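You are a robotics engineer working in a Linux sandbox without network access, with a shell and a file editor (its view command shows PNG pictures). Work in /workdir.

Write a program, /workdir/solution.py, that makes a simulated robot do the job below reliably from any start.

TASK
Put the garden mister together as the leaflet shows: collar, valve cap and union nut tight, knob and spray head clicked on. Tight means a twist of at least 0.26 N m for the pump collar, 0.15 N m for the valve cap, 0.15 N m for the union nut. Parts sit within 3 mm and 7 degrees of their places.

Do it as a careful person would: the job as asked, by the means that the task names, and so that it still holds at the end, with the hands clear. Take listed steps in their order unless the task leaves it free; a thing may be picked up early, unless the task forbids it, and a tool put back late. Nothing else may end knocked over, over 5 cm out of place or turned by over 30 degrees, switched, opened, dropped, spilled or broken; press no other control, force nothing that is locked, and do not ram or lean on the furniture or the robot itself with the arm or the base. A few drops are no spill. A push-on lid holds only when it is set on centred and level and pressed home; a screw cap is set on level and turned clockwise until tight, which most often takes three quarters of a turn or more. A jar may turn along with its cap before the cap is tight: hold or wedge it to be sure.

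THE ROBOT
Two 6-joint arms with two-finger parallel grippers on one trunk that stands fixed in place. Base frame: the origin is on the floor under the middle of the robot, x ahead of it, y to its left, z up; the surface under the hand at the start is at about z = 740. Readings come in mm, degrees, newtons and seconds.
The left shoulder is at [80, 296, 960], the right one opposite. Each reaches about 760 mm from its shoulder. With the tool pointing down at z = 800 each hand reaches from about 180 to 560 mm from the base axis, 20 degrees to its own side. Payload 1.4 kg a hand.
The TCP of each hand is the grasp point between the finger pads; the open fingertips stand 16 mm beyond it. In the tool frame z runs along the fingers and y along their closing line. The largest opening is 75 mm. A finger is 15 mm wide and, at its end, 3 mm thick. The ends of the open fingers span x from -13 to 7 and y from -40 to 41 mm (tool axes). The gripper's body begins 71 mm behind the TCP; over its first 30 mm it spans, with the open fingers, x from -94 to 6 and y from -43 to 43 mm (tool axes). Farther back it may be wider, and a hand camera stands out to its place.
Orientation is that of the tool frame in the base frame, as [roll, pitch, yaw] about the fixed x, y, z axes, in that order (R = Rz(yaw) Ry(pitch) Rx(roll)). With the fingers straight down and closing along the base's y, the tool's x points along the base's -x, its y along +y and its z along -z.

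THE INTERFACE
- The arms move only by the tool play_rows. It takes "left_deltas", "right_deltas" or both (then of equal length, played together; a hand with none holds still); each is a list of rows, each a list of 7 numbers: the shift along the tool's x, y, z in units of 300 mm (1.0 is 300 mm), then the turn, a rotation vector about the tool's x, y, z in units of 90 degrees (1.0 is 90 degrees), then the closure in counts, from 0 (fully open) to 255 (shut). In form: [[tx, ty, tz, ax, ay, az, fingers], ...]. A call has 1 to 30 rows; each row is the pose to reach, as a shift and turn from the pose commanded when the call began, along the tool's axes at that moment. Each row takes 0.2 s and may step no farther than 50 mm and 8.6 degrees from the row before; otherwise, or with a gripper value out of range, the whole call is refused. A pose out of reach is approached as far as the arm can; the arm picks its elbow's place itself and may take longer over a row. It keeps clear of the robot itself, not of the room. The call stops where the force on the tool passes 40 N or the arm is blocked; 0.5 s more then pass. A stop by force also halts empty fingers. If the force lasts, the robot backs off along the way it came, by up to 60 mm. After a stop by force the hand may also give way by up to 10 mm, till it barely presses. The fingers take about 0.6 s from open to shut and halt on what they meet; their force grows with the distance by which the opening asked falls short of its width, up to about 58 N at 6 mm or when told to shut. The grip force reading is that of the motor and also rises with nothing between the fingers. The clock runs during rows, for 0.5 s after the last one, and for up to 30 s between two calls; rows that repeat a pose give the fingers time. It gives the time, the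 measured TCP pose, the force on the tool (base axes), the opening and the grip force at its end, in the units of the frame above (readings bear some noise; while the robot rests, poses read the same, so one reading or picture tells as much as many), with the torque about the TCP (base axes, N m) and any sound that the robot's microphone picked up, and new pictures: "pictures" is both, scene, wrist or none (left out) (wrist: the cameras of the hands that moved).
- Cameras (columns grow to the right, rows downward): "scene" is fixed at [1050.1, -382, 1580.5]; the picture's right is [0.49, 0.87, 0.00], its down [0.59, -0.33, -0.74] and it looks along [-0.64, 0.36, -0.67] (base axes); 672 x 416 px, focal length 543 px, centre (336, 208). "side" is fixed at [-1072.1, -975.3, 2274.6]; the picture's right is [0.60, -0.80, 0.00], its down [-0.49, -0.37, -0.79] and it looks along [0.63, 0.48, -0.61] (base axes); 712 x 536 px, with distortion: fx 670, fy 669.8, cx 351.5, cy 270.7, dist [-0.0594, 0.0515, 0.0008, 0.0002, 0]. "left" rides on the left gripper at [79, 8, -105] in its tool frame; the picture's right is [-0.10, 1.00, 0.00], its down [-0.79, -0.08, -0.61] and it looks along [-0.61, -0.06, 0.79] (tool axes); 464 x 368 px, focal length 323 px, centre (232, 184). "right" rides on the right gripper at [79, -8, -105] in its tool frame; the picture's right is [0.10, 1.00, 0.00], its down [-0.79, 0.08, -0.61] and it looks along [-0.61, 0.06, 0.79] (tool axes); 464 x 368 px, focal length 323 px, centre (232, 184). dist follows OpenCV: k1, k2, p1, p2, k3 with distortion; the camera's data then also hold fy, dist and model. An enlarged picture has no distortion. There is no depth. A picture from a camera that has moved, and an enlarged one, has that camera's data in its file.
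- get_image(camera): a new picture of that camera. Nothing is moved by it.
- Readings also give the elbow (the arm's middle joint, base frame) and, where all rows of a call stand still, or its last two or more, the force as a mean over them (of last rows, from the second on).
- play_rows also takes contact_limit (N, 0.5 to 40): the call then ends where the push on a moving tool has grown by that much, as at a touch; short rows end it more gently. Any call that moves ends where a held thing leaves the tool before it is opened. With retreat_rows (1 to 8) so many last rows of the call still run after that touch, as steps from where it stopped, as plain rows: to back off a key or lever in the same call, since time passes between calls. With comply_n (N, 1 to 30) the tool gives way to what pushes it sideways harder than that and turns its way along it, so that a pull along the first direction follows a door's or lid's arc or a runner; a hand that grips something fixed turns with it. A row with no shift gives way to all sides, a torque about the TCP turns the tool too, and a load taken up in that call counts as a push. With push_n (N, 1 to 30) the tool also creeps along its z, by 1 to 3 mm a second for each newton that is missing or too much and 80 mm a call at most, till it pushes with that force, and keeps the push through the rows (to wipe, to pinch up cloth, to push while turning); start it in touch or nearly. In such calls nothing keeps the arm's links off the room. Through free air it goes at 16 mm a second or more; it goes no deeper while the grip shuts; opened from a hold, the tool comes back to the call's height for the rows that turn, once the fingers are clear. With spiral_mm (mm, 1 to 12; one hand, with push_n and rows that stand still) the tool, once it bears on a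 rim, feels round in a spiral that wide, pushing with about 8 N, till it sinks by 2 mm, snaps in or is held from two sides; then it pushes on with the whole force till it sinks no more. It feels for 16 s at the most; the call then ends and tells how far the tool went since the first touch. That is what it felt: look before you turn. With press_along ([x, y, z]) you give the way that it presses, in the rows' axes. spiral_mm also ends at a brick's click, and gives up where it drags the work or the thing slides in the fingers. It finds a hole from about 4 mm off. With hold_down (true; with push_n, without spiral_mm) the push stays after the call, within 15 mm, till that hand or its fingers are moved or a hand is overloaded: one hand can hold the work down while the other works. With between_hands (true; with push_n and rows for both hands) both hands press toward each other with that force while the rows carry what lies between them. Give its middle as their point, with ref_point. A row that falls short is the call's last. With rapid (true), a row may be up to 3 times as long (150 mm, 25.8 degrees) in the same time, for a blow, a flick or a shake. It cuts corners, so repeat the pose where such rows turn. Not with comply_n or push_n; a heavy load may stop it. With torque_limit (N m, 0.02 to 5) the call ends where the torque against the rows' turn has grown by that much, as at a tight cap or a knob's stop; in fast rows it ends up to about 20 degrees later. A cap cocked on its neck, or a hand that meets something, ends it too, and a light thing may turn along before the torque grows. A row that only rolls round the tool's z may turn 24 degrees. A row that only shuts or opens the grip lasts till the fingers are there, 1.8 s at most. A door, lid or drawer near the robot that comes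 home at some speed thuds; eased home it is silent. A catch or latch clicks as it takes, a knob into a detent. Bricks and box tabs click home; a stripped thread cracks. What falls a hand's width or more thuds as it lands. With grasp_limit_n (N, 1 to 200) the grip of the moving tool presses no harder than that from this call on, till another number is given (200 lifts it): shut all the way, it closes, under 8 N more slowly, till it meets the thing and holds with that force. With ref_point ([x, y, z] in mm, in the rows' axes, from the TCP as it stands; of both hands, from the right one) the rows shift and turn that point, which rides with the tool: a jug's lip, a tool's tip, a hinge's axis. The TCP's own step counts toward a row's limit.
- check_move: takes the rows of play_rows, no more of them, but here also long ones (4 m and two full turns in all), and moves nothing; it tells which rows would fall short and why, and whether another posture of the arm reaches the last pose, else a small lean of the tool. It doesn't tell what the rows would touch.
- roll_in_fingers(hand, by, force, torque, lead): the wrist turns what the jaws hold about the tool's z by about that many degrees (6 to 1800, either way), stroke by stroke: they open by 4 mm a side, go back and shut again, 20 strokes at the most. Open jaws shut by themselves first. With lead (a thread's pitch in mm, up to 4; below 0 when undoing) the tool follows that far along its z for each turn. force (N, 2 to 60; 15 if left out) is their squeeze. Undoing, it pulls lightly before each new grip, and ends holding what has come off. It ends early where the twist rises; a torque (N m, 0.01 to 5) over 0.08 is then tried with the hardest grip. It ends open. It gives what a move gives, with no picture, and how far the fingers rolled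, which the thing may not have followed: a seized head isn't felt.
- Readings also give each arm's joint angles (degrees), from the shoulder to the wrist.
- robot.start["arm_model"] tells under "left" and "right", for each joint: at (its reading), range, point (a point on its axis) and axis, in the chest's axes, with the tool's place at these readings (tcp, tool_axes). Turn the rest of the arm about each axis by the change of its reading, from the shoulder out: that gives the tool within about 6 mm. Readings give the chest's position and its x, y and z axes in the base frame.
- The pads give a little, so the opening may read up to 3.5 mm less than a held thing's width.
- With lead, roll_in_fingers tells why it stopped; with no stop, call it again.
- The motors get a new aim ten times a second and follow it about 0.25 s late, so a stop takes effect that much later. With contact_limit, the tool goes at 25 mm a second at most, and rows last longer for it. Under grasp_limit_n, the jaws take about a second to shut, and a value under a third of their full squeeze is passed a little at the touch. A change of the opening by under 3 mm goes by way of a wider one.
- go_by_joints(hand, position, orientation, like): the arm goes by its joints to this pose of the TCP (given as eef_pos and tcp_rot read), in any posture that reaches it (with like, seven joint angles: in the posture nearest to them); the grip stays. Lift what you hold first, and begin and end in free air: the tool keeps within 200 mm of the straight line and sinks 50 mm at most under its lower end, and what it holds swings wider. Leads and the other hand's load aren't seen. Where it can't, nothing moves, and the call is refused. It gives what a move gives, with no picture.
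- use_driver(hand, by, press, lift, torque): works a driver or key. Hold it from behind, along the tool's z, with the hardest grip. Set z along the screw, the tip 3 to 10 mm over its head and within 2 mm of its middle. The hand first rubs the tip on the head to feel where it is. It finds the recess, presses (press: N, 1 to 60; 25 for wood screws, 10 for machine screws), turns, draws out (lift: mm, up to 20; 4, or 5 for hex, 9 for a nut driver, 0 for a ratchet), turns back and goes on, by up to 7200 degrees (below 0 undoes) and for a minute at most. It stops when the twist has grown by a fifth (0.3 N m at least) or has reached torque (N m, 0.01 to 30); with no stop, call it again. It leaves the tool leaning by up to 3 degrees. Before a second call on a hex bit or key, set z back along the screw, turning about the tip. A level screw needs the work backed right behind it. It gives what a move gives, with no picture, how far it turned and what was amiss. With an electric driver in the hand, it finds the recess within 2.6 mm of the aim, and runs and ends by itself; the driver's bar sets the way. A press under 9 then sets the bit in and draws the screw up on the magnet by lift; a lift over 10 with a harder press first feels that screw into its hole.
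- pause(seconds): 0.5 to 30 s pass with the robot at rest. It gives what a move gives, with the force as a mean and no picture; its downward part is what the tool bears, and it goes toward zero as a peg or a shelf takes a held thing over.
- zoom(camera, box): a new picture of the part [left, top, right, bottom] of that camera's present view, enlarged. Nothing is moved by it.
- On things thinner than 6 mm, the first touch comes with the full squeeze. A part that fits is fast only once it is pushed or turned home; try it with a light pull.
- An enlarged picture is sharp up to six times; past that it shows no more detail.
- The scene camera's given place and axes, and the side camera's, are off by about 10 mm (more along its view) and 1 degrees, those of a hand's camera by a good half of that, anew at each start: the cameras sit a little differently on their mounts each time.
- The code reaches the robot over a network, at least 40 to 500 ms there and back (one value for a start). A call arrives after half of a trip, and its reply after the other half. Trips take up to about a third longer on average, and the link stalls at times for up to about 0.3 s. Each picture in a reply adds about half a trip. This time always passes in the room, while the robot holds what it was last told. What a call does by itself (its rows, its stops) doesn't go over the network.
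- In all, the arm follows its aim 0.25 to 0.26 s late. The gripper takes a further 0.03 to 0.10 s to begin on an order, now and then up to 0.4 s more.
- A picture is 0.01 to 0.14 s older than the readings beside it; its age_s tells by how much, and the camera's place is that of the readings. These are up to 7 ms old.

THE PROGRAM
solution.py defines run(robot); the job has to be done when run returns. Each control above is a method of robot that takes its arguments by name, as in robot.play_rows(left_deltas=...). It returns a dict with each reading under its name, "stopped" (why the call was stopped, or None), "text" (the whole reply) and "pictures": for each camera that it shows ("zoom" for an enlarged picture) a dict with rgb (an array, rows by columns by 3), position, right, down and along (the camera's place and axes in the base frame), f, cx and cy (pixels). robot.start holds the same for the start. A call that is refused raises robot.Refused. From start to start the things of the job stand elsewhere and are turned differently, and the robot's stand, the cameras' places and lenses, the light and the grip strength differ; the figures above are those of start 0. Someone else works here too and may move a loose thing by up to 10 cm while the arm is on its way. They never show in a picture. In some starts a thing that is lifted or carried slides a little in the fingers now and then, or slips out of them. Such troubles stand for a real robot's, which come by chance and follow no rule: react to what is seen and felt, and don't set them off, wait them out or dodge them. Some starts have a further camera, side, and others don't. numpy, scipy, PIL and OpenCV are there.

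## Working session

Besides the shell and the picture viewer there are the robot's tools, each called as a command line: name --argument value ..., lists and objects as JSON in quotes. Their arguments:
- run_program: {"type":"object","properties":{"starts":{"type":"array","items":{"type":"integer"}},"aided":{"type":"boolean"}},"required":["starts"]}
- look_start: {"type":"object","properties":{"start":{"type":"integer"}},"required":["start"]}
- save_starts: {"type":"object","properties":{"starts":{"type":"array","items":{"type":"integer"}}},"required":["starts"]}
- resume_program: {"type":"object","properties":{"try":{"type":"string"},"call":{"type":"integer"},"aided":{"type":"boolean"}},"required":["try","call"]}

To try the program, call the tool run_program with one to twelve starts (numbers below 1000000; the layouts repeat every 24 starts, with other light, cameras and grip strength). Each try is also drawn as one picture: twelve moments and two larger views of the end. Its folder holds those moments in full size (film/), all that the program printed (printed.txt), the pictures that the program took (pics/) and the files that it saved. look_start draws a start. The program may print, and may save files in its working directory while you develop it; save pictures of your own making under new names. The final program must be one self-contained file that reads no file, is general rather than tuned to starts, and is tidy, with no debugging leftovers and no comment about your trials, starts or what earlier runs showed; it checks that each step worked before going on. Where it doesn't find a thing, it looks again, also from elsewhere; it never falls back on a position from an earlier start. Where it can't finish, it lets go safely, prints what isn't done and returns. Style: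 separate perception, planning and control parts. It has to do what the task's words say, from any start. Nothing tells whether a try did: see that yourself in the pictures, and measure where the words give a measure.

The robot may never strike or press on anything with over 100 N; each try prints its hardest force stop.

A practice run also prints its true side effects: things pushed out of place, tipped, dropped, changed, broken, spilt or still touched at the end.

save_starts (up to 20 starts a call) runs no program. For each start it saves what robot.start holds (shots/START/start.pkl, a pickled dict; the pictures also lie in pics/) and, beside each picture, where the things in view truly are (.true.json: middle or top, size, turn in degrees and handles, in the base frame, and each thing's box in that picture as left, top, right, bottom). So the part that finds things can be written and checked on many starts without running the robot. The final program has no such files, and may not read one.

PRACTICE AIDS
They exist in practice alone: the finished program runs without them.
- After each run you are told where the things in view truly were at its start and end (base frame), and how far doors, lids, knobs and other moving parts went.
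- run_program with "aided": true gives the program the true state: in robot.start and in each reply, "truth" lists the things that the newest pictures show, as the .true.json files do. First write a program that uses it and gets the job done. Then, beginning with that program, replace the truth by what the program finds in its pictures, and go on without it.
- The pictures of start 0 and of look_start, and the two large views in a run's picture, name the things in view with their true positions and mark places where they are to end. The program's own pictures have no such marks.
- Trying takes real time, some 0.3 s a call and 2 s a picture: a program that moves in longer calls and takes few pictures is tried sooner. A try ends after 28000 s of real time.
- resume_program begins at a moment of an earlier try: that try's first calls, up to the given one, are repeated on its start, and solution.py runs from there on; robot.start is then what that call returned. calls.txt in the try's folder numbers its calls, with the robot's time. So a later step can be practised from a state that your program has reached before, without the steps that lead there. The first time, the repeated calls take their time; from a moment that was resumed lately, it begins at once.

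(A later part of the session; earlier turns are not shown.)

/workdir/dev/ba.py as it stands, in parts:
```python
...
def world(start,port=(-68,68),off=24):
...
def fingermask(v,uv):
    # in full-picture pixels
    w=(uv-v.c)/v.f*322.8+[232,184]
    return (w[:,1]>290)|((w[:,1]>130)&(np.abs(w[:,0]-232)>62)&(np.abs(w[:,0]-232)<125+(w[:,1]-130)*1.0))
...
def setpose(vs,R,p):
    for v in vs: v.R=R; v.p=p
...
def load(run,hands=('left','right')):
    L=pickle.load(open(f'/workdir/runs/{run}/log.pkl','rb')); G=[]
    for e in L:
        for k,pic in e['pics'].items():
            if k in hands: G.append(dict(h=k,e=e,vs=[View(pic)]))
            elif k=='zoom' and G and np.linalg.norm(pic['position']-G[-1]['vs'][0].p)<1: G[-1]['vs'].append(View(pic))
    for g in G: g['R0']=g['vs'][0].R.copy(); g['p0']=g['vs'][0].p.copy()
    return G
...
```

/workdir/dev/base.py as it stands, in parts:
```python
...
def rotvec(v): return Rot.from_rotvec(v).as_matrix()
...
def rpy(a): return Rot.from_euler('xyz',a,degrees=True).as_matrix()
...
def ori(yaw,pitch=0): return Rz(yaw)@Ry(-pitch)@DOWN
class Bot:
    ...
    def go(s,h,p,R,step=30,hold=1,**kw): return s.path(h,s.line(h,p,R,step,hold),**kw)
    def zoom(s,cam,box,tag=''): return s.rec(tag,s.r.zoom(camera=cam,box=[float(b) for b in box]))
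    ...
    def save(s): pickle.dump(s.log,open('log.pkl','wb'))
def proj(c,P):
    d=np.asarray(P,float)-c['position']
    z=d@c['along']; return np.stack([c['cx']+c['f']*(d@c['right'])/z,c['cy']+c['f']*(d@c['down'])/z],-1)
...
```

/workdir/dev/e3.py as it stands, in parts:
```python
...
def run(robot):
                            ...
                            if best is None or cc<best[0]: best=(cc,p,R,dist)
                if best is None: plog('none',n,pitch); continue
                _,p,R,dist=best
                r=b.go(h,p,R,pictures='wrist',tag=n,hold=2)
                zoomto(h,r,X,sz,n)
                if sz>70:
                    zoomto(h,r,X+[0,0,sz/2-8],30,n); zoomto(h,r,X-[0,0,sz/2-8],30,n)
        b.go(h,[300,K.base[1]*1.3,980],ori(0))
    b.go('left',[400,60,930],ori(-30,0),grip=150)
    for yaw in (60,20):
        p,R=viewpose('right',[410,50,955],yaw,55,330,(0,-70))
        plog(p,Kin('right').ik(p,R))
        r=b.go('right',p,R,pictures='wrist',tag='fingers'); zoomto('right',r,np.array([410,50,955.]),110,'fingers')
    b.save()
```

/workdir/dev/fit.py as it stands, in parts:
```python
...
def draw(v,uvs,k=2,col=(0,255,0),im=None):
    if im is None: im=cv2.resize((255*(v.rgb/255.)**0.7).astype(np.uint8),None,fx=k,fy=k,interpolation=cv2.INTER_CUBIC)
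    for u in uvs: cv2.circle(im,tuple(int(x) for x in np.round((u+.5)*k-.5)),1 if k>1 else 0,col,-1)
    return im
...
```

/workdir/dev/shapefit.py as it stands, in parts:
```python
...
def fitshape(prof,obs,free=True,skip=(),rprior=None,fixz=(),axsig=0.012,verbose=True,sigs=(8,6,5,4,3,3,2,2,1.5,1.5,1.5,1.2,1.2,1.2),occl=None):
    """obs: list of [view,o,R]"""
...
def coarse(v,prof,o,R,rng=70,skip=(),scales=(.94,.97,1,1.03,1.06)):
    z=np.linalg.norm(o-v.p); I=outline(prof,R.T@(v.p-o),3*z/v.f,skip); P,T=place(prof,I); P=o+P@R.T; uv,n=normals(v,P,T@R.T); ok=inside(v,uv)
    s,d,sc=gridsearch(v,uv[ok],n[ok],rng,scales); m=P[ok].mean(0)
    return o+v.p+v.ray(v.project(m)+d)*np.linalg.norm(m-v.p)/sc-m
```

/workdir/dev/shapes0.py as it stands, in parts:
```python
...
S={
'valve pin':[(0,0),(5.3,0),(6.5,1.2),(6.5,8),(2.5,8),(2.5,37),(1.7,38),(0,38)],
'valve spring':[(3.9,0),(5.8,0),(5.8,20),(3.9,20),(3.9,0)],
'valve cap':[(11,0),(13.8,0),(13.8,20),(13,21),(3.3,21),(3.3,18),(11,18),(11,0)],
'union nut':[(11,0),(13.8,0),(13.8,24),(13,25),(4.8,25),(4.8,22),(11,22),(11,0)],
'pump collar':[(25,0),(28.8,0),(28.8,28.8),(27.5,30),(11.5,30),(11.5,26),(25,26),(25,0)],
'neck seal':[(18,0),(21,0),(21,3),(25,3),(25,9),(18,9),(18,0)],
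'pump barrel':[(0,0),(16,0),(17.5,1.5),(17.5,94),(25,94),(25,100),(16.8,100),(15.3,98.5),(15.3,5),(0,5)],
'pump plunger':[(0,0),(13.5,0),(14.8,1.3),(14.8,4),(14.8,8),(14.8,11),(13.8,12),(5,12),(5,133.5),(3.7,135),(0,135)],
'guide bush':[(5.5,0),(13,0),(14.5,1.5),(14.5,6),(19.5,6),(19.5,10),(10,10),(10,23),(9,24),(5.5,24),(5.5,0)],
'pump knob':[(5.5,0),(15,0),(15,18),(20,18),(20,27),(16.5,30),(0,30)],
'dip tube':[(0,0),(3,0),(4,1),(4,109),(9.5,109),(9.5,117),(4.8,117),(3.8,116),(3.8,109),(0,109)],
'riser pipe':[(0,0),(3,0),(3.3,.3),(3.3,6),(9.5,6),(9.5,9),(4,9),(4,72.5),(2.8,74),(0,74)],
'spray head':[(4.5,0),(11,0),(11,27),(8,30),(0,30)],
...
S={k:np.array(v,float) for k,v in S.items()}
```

run_program --starts '[0]' --aided true

```text
start 0: the program crashed; ended at 231 s after 131 calls; force stops 0; side effects: none; picture: runs/006_start0/film.png
truly, at the start (base frame, mm): garden mister tank middle [437.0, 165.0, 811.0], turned 14.0 degrees; neck seal middle [398.0, 380.0, 748.0], turned -152.0 degrees; pump barrel middle [611.0, 451.0, 794.0], turned -40.0 degrees; pump plunger middle [537.0, 342.0, 811.0], turned -30.0 degrees; guide bush middle [649.0, 89.0, 752.0], turned -76.0 degrees; valve pin middle [339.0, -218.0, 763.0], turned -21.0 degrees; valve spring middle [337.0, -287.0, 754.0], turned -162.0 degrees; dip tube middle [575.0, -157.0, 802.0], turned -88.0 degrees; riser pipe middle [519.0, -6.0, 777.0], turned -99.0 degrees; pump collar middle [368.0, 455.0, 759.0], turned -85.0 degrees; pump knob middle [404.0, 289.0, 759.0], turned -97.0 degrees; valve cap middle [364.0, 27.0, 751.0], turned -81.0 degrees; union nut middle [506.0, -314.0, 757.0], turned 148.0 degrees; spray head middle [460.0, -218.0, 759.0], turned 119.0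 degrees; parts tray middle [477.0, 408.0, 746.0], turned -85.0 degrees; parts tray middle [478.0, -231.0, 757.0], turned -88.0 degrees
truly, at the end (base frame, mm): garden mister tank middle [437.0, 165.0, 811.0], turned 14.0 degrees; neck seal middle [398.0, 380.0, 748.0], turned -152.0 degrees; pump barrel middle [611.0, 451.0, 794.0], turned -40.0 degrees; pump plunger middle [537.0, 342.0, 811.0], turned -30.0 degrees; guide bush middle [649.0, 89.0, 752.0], turned -76.0 degrees; valve pin middle [339.0, -218.0, 763.0], turned -21.0 degrees; valve spring middle [337.0, -287.0, 754.0], turned -162.0 degrees; dip tube middle [575.0, -157.0, 802.0], turned -88.0 degrees; riser pipe middle [519.0, -6.0, 777.0], turned -99.0 degrees; pump collar middle [368.0, 455.0, 759.0], turned -85.0 degrees; pump knob middle [404.0, 289.0, 759.0], turned -97.0 degrees; valve cap middle [364.0, 27.0, 751.0], turned -81.0 degrees; union nut middle [506.0, -314.0, 757.0], turned 148.0 degrees; spray head middle [460.0, -218.0, 759.0], turned 119.0 degrees; parts tray middle [478.0, -231.0, 757.0], turned -88.0 degrees; parts tray middle [477.0, 408.0, 746.0], turned -85.0 degrees
valve spring STOP None ["right hand out of reach, approached as far as the arm can: row 3 (row 3: the arm would meet the robot's body; short by 4.0 mm and 1.0 degrees)"]
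Traceback (most recent call last):
  File "solution.py", line 110, in run
    r=b.go('right',p,R,pictures='wrist',tag='fingers'); zoomto('right',r,np.array([410,50,955.]),110,'fingers')
                                                        ~~~~~~^^^^^^^^^^^^^^^^^^^^^^^^^^^^^^^^^^^^^^^^^^^^^^^^^
  File "solution.py", line 84, in zoomto
    b.zoom(h,[max(0,u-w),max(0,v-w*.79),min(464,u+w),v+w*.79],tag=tag)
    ~~~~~~^^^^^^^^^^^^^^^^^^^^^^^^^^^^^^^^^^^^^^^^^^^^^^^^^^^^^^^^^^^^
  File "solution.py", line 35, in zoom
    def zoom(s,cam,box,tag=''): return s.rec(tag,s.r.zoom(camera=cam,box=[float(b) for b in box]))
                                                 ~~~~~~~~^^^^^^^^^^^^^^^^^^^^^^^^^^^^^^^^^^^^^^^^
Refused: -3056.327416099991 is not a number from 0 to 464
```

```bash
cd /workdir; D=$(ls -d runs/*|tail -1); echo $D; cat $D/log.txt; cat > dev/t.py <<'E'
from shapefit import *
from shapes0 import S
O,tank=world(0,(-66,66)); G=load('006_start0')
corr={'left':np.radians([-1.3,2.7,0]),'right':np.radians([1.0,-3.9,-.9])}
obs={}
for g in G:
    h=g['h']; n=g['e']['tag']
    if n=='fingers': continue
    Rt=rpy(g['e']['state'][h+'_tcp_rot']); setpose(g['vs'],rotvec(Rt@corr[h])@g['R0'],g['p0']+Rt@(np.array([0,0,-6]) if h=='left' else np.array([0,8,0])))
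    skip=(0,len(S[n])-1) if n in('neck','valve','outlet') else ()
    o=coarse(g['vs'][1],S[n],O[n],np.eye(3),skip=skip)
    for v in g['vs'][1:]: obs.setdefault(n,[]).append([v,o.copy(),np.eye(3)])
ims=[]; out={}
for n,ob in obs.items():
    skip=(0,len(S[n])-1) if n in('neck','valve','outlet') else ()
    if S[n][:,1].max()-S[n][:,1].min()>70: ob=ob[::3]
    print(n,end=': '); pf,uvs=fitshape(S[n],ob,skip=skip,occl=lambda v,uv,P:fingermask(v,uv),rprior=1 if skip else None); out[n]=pf
    for k in ([1] if n not in('neck',) else [1]): ims.append(draw(ob[k][0],uvs[k],1,col=(0,255,0)))
while len(ims)%4: ims.append(ims[0]*0)
cv2.imwrite('/workdir/tmp/m.png',np.vstack([np.hstack(ims[k:k+4]) for k in range(0,len(ims),4)])[...,::-1])
pickle.dump(out,open('/workdir/tmp/S1.pkl','wb'))
E
cd dev; time python3 t.py
```

```text
runs/006_start0
[ 318.45098416 -120.86696161 1014.50783762] [ 22.25426686 -24.20822604 129.32620178  26.40738316  30.09603071
  23.9432316 ]Traceback (most recent call last):
  File "/workdir/dev/t.py", line 3, in <module>
    O,tank=world(0,(-66,66)); G=load('006_start0')
                                ~~~~^^^^^^^^^^^^^^
  File "/workdir/dev/ba.py", line 61, in load
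    L=pickle.load(open(f'/workdir/runs/{run}/log.pkl','rb')); G=[]
                  ~~~~^^^^^^^^^^^^^^^^^^^^^^^^^^^^^^^^^^^^^
FileNotFoundError: [Errno 2] No such file or directory: '/workdir/runs/006_start0/log.pkl'

real	0m0.412s
user	0m0.494s
sys	0m0.067s
```

View /workdir/tmp/m.png

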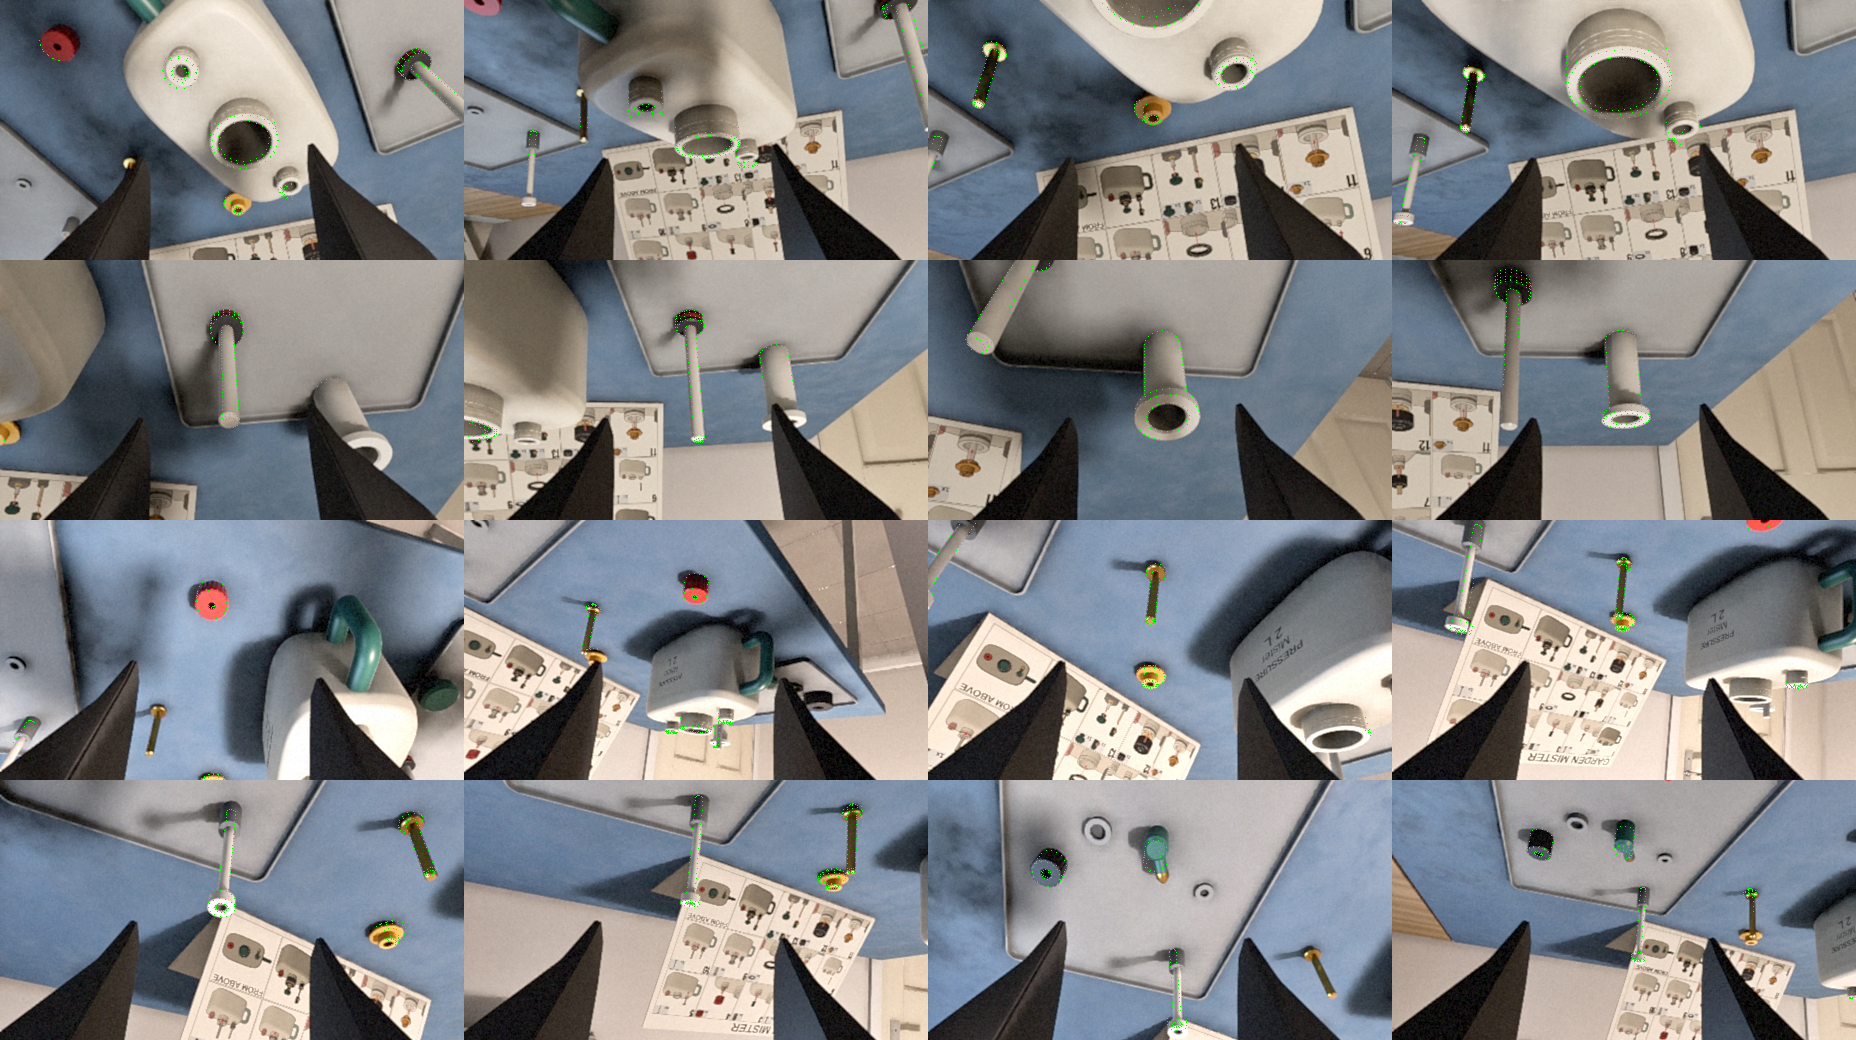

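```bash
cd /workdir; python3 - <<'E'
s=open('dev/e3.py').read()
i=s.index("    b.go('left',[400,60,930]")
s=s[:i]+'''    b.save()
    for k,(R,g) in enumerate([(ori(60,0),150),(ori(-30,0),150),(ori(-30,0),0),(ori(-30,0),255)]):
        r=b.go('right',[480,-250,870],R,grip=g,hold=5,pictures='both',tag='fingers')
        u,v=proj(robot.start['pictures']['scene'],[480,-250,900]); b.zoom('scene',[u-70,v-44,u+70,v+44],tag='fingers')
    b.save()
'''
open('dev/e3.py','w').write(s)
E
cat dev/base.py dev/e3.py > solution.py; sed -i 's/006_start0/007_start0/' dev/t.py
```

```text
(no output)
```

run_program --starts '[0]' --aided true

```text
start 0: the program ran to its end; ended at 241 s after 136 calls; force stops 0; side effects: none; picture: runs/007_start0/film.png
truly, at the start (base frame, mm): garden mister tank middle [437.0, 165.0, 811.0], turned 14.0 degrees; neck seal middle [398.0, 380.0, 748.0], turned -152.0 degrees; pump barrel middle [611.0, 451.0, 794.0], turned -40.0 degrees; pump plunger middle [537.0, 342.0, 811.0], turned -30.0 degrees; guide bush middle [649.0, 89.0, 752.0], turned -76.0 degrees; valve pin middle [339.0, -218.0, 763.0], turned -21.0 degrees; valve spring middle [337.0, -287.0, 754.0], turned -162.0 degrees; dip tube middle [575.0, -157.0, 802.0], turned -88.0 degrees; riser pipe middle [519.0, -6.0, 777.0], turned -99.0 degrees; pump collar middle [368.0, 455.0, 759.0], turned -85.0 degrees; pump knob middle [404.0, 289.0, 759.0], turned -97.0 degrees; valve cap middle [364.0, 27.0, 751.0], turned -81.0 degrees; union nut middle [506.0, -314.0, 757.0], turned 148.0 degrees; spray head middle [460.0, -218.0, 759.0], turned 119.0 degrees; parts tray middle [477.0, 408.0, 746.0], turned -85.0 degrees; parts tray middle [478.0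, -231.0, 757.0], turned -88.0 degrees
truly, at the end (base frame, mm): garden mister tank middle [437.0, 165.0, 811.0], turned 14.0 degrees; neck seal middle [398.0, 380.0, 748.0], turned -152.0 degrees; pump barrel middle [611.0, 451.0, 794.0], turned -40.0 degrees; pump plunger middle [537.0, 342.0, 811.0], turned -30.0 degrees; guide bush middle [649.0, 89.0, 752.0], turned -76.0 degrees; valve pin middle [339.0, -218.0, 763.0], turned -21.0 degrees; valve spring middle [337.0, -287.0, 754.0], turned -162.0 degrees; dip tube middle [575.0, -157.0, 802.0], turned -88.0 degrees; riser pipe middle [519.0, -6.0, 777.0], turned -99.0 degrees; pump collar middle [368.0, 455.0, 759.0], turned -85.0 degrees; pump knob middle [404.0, 289.0, 759.0], turned -97.0 degrees; valve cap middle [364.0, 27.0, 751.0], turned -81.0 degrees; union nut middle [506.0, -314.0, 757.0], turned 148.0 degrees; spray head middle [460.0, -218.0, 759.0], turned 119.0 degrees; parts tray middle [478.0, -231.0, 757.0], turned -88.0 degrees; parts tray middle [477.0, 408.0, 746.0], turned -85.0 degrees
valve spring STOP None ["right hand out of reach, approached as far as the arm can: row 3 (row 3: the arm would meet the robot's body; short by 4.0 mm and 1.0 degrees)"]
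```

```bash
cd /workdir/dev; rm ../tmp/m.png; time python3 t.py
```

```text
Traceback (most recent call last):
  File "/workdir/dev/t.py", line 11, in <module>
    o=coarse(g['vs'][1],S[n],O[n],np.eye(3),skip=skip)
             ~~~~~~~^^^
IndexError: list index out of range

real	0m4.587s
user	0m3.806s
sys	0m0.865s
```

View /workdir/tmp/m.png

```text
The path /workdir/tmp/m.png does not exist. Please provide a valid path.
```

```bash
cd /workdir/dev; python3 - <<'E'
from ba import *
L=pickle.load(open('/workdir/runs/007_start0/log.pkl','rb'))
last=None;D=[]
for e in L:
    for k,p in e['pics'].items():
        if k in('left','right'): last=p; ee=e; h=k
        elif k=='zoom' and e['tag']!='fingers': D.append(round(float(np.linalg.norm(p['position']-last['position'])),1))
print(D)
print([ round(float(np.linalg.norm(np.array(e['state'][k+'_eef_pos'])-e['cmd'][k][0])),1) for e in L for k in e['pics'] if k in('left','right')])
E
sed -i "s/np.linalg.norm(pic\['position'\]-G\[-1\]\['vs'\]\[0\].p)<1:/np.linalg.norm(pic['position']-G[-1]['vs'][0].p)<9:/" ba.py;  time python3 t.py
```

```text
[0.1, 0.0, 0.1, 0.1, 0.1, 0.0, 0.0, 0.0, 0.0, 0.0, 0.0, 0.0, 0.0, 0.0, 0.1, 0.0, 0.0, 0.1, 0.8, 0.8, 0.8, 0.0, 0.0, 0.0, 0.0, 0.0, 0.0, 0.1, 0.0, 0.1, 0.0, 0.1, 0.0, 0.1, 0.0, 0.1, 0.0, 0.0, 0.0, 0.9, 0.3, 0.0, 1.0, 0.0, 0.0, 0.0, 0.0, 0.1, 0.0, 0.0, 0.0, 0.1, 0.1, 0.1, 0.1, 0.1, 0.2, 0.0, 0.1, 0.2, 0.0, 0.0, 0.1, 0.1, 0.0, 0.1, 0.0, 0.1, 0.0, 0.1, 0.1, 0.3, 0.0, 0.1, 0.1]
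[1.8, 2.3, 1.1, 1.2, 1.5, 1.8, 1.4, 0.6, 1.5, 2.0, 0.8, 1.1, 3.2, 0.9, 0.9, 1.8, 1.8, 2.9, 1.3, 1.4, 2.2, 3.3, 1.2, 2.2, 2.0, 1.7, 1.7, 3.0, 1.9, 3.5, 5.0, 1.5, 2.1, 2.6, 1.7, 1.6, 3.8, 0.6, 1.8, 0.8, 1.5, 3.0, 3.3, 1.6, 2.4, 1.5, 2.6, 184.6, 116.3, 220.2, 143.2, 168.0, 168.4, 168.5, 168.2]
neck: (24.50?,122.00?) (24.50?,141.05) (23.80?,141.94) (20.07?,141.94) (19.32?,141.10) (19.32?,110.00)
valve: (10.69?,122.00) (10.69?,139.02) (9.98?,140.00) (7.74,140.00) (6.72,139.02) (6.72,125.00?)
outlet: (10.55?,122.00) (10.55?,139.02) (9.84?,140.00) (5.50,140.00) (4.29,139.02) (4.29,125.00?)
pump plunger: (0.00,0.00) (13.50?,0.00) (14.66,0.26?) (14.66,4.09?) (14.66,8.01?) (14.66,11.81?) (14.88,12.18?) (6.05,12.18?) (6.05,133.34) (4.55,135.01) (0.00,135.01)
pump barrel: (0.00,0.00) (15.48?,0.00) (17.96,1.98?) (17.96,92.38) (25.29,92.38) (25.29,100.04) (16.57,100.04) (15.07,98.49) (15.07,5.00?) (0.00,5.00?)
pump collar: (24.72,0.00) (29.13,0.00) (29.13,27.76) (27.72,29.57) (11.54,29.57) (11.54,26.71) (24.72,26.71) (24.72,0.00)
neck seal: (18.25,0.00) (21.00?,0.00) (21.00?,0.38) (25.12,0.38) (25.12,8.47) (18.25,8.47) (18.25,0.00)
pump knob: (5.50?,0.00) (14.76,0.00) (14.76,17.52) (20.22,17.52) (20.22,26.14) (16.74,29.88) (0.00,29.88)
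valve cap: (10.47,0.00) (14.09,0.00) (14.09,19.61) (13.21,20.76) (3.53,20.76) (3.53,17.93) (10.47,17.93) (10.47,0.00)
guide bush: (6.13,0.00) (12.42?,0.00) (14.64?,1.75?) (14.64?,5.95) (19.57,5.95) (19.57,10.85) (10.65,10.85) (10.65,22.67) (9.83,23.86) (6.13,23.86) (6.13,0.00)
riser pipe: (0.00,0.00) (2.93?,0.00) (3.53?,0.48?) (3.53?,5.89?) (9.47,5.89?) (9.47,8.74?) (4.37,8.74?) (4.37,72.50) (3.27,74.00) (0.00,74.00)
dip tube: (0.00,0.00) (2.82?,0.00) (3.05,0.29?) (3.05,109.04) (9.34,109.04) (9.34,117.03) (3.87,117.03) (4.69?,115.86?) (4.69?,109.04) (0.00,109.04)
spray head: (4.50?,-0.00) (10.91,-0.00) (10.91,26.88) (8.04,30.06) (0.00,30.06)
union nut: (11.14,0.00) (14.27,0.00) (14.27,23.51) (13.34,24.65) (4.99,24.65) (4.99,21.77) (11.14,21.77) (11.14,0.00)
valve spring: (4.30,-0.00) (5.78,-0.00) (5.78,20.00) (4.30,20.00) (4.30,-0.00)
valve pin: /workdir/dev/fit.py:76: RuntimeWarning: Mean of empty slice.
  ctr=uv.mean(0); best=None
numpy/_core/_methods.py:136: RuntimeWarning: invalid value encountered in divide
  ret = um.true_divide(
/workdir/dev/fit.py:84: RuntimeWarning: invalid value encountered in scalar divide
  return best[0]/len(uv),best[1],best[2]
/workdir/dev/shapefit.py:33: RuntimeWarning: Mean of empty slice.
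  s,d,sc=gridsearch(v,uv[ok],n[ok],rng,scales); m=P[ok].mean(0)
Traceback (most recent call last):
  File "/workdir/dev/t.py", line 17, in <module>
    print(n,end=': '); pf,uvs=fitshape(S[n],ob,skip=skip,occl=lambda v,uv,P:fingermask(v,uv),rprior=1 if skip else None); out[n]=pf
                              ~~~~~~~~^^^^^^^^^^^^^^^^^^^^^^^^^^^^^^^^^^^^^^^^^^^^^^^^^^^^^^^^^^^^^^^^^^^^^^^^^^^^^^^^^^
  File "/workdir/dev/shapefit.py", line 18, in fitshape
    v,o,R=ob; I,P,uv,n=smp(ob); off,w=match(v,uv,n,sig); Jp=np.einsum('ni,nij->nj',n,v.jac(P)); J=np.zeros((len(P),N)); c=ns+5*k
                       ~~~^^^^
  File "/workdir/dev/shapefit.py", line 11, in smp
    v,o,R=ob; pf=cur(); z=np.linalg.norm(o-v.p); I=outline(pf,R.T@(v.p-o),px*z/v.f,skip); P,T=place(pf,I); Pw=o+P@R.T; uv,n=normals(v,Pw,T@R.T); ok=inside(v,uv)
                                                   ~~~~~~~^^^^^^^^^^^^^^^^^^^^^^^^^^^^^^
  File "/workdir/dev/fit.py", line 39, in outline
    n=int(np.clip(2*np.pi*r/step,12,90)); ph=(np.arange(n)+.5)*2*np.pi/n
ValueError: cannot convert float NaN to integer

real	0m7.993s
user	0m6.885s
sys	0m1.230s
```

View /workdir/tmp/m.png

```text
The path /workdir/tmp/m.png does not exist. Please provide a valid path.
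```

```bash
cd /workdir
cd dev; python3 - <<'E'
s=open('t.py').read()
s=s.replace("G=load('007_start0')","G=load('007_start0')[:47]+[g for g in load('005_start0') if g['e']['tag'] in ('valve pin','valve spring')]")
s=s.replace("for k in ([1] if n not in('neck',) else [1])","for k in [1]")
s=s.replace("ob=ob[::3]","ob=ob")
s=s.replace("    for v in g['vs'][1:]: obs","    if len(g['vs'])>2:\n        q=[g['vs'][1],o,np.eye(3)]; fitshape(S[n],[q],free=False,verbose=False); o=q[1]\n    for v in g['vs'][1:3]: obs")
open('t.py','w').write(s)
s=open('shapes0.py').read()
s=s.replace("(14.8,1.3),(14.8,4),(14.8,8),(14.8,11),(13.8,12),(5,12),(5,133.5),(3.7,135)","(14.8,1.3),(14.8,4),(14.8,8),(14.8,12.3),(13.9,13.3),(6,13.3),(6,133.5),(4.5,135)")
s=s.replace("(17.5,1.5),(17.5,94),(25,94)","(18,1.5),(18,92.5),(25,92.5)").replace("(4.8,117),(3.8,116),(3.8,109),(0,109)","(4.8,117),(3.7,116),(3.7,110),(0,110)").replace("(0,0),(3,0),(4,1),(4,109)","(0,0),(2.5,0),(3.5,1),(3.5,109)")
s=s.replace("(4,9),(4,72.5),(2.8,74)","(4.5,9),(4.5,72.5),(3.2,74)")
open('shapes0.py','w').write(s)
E
python3 t.py
```

```text
neck: (24.50?,122.00?) (24.50?,141.05) (23.80?,141.94) (20.07?,141.94) (19.32?,141.10) (19.32?,110.00)
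valve: (10.69?,122.00) (10.69?,139.02) (9.98?,140.00) (7.74,140.00) (6.72,139.02) (6.72,125.00?)
outlet: (10.55?,122.00) (10.55?,139.02) (9.84?,140.00) (5.50,140.00) (4.29,139.02) (4.29,125.00?)
pump plunger: (0.00,0.00) (13.50?,0.00) (14.62,0.72?) (14.62,4.54?) (14.62,8.45?) (14.62,12.31?) (14.84,12.66?) (6.03,12.66?) (6.03,133.40) (4.57,135.03) (0.00,135.03)
pump barrel: (0.00,0.00) (15.48?,0.00) (17.93,1.97?) (17.93,92.33) (25.33,92.33) (25.33,99.91) (16.70,99.91) (15.14,98.45) (15.14,5.00?) (0.00,5.00?)
pump collar: (24.72,0.00) (29.13,0.00) (29.13,27.76) (27.72,29.57) (11.54,29.57) (11.54,26.71) (24.72,26.71) (24.72,0.00)
neck seal: (18.25,0.00) (21.00?,0.00) (21.00?,0.38) (25.12,0.38) (25.12,8.47) (18.25,8.47) (18.25,0.00)
pump knob: (5.50?,0.00) (14.76,0.00) (14.76,17.52) (20.22,17.52) (20.22,26.14) (16.74,29.88) (0.00,29.88)
valve cap: (10.47,0.00) (14.09,0.00) (14.09,19.61) (13.21,20.76) (3.53,20.76) (3.53,17.93) (10.47,17.93) (10.47,0.00)
guide bush: (6.13,0.00) (12.42?,0.00) (14.64?,1.75?) (14.64?,5.95) (19.57,5.95) (19.57,10.85) (10.65,10.85) (10.65,22.67) (9.83,23.86) (6.13,23.86) (6.13,0.00)
riser pipe: (0.00,0.00) (3.01?,0.00) (3.73?,0.56?) (3.73?,5.87?) (9.44,5.87?) (9.44,8.66?) (4.46,8.66?) (4.46,72.56) (3.33,74.01) (0.00,74.01)
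dip tube: (0.00,0.00) (2.39?,0.00) (3.75,0.69?) (3.75,108.91) (9.42,108.91) (9.42,116.98) (4.17,116.98) (4.33,116.37) (4.33,110.00?) (0.00,110.00?)
spray head: (4.50?,-0.00) (10.91,-0.00) (10.91,26.88) (8.04,30.06) (0.00,30.06)
union nut: (11.14,0.00) (14.27,0.00) (14.27,23.51) (13.34,24.65) (4.99,24.65) (4.99,21.77) (11.14,21.77) (11.14,0.00)
valve spring: (4.33,0.00) (5.86,0.00) (5.86,19.97) (4.33,19.97) (4.33,0.00)
valve pin: (0.00,0.00) (5.30?,0.00) (6.31,1.69?) (6.31,6.85?) (2.82,6.85?) (2.82,37.14) (1.94,38.05) (0.00,38.05)
```

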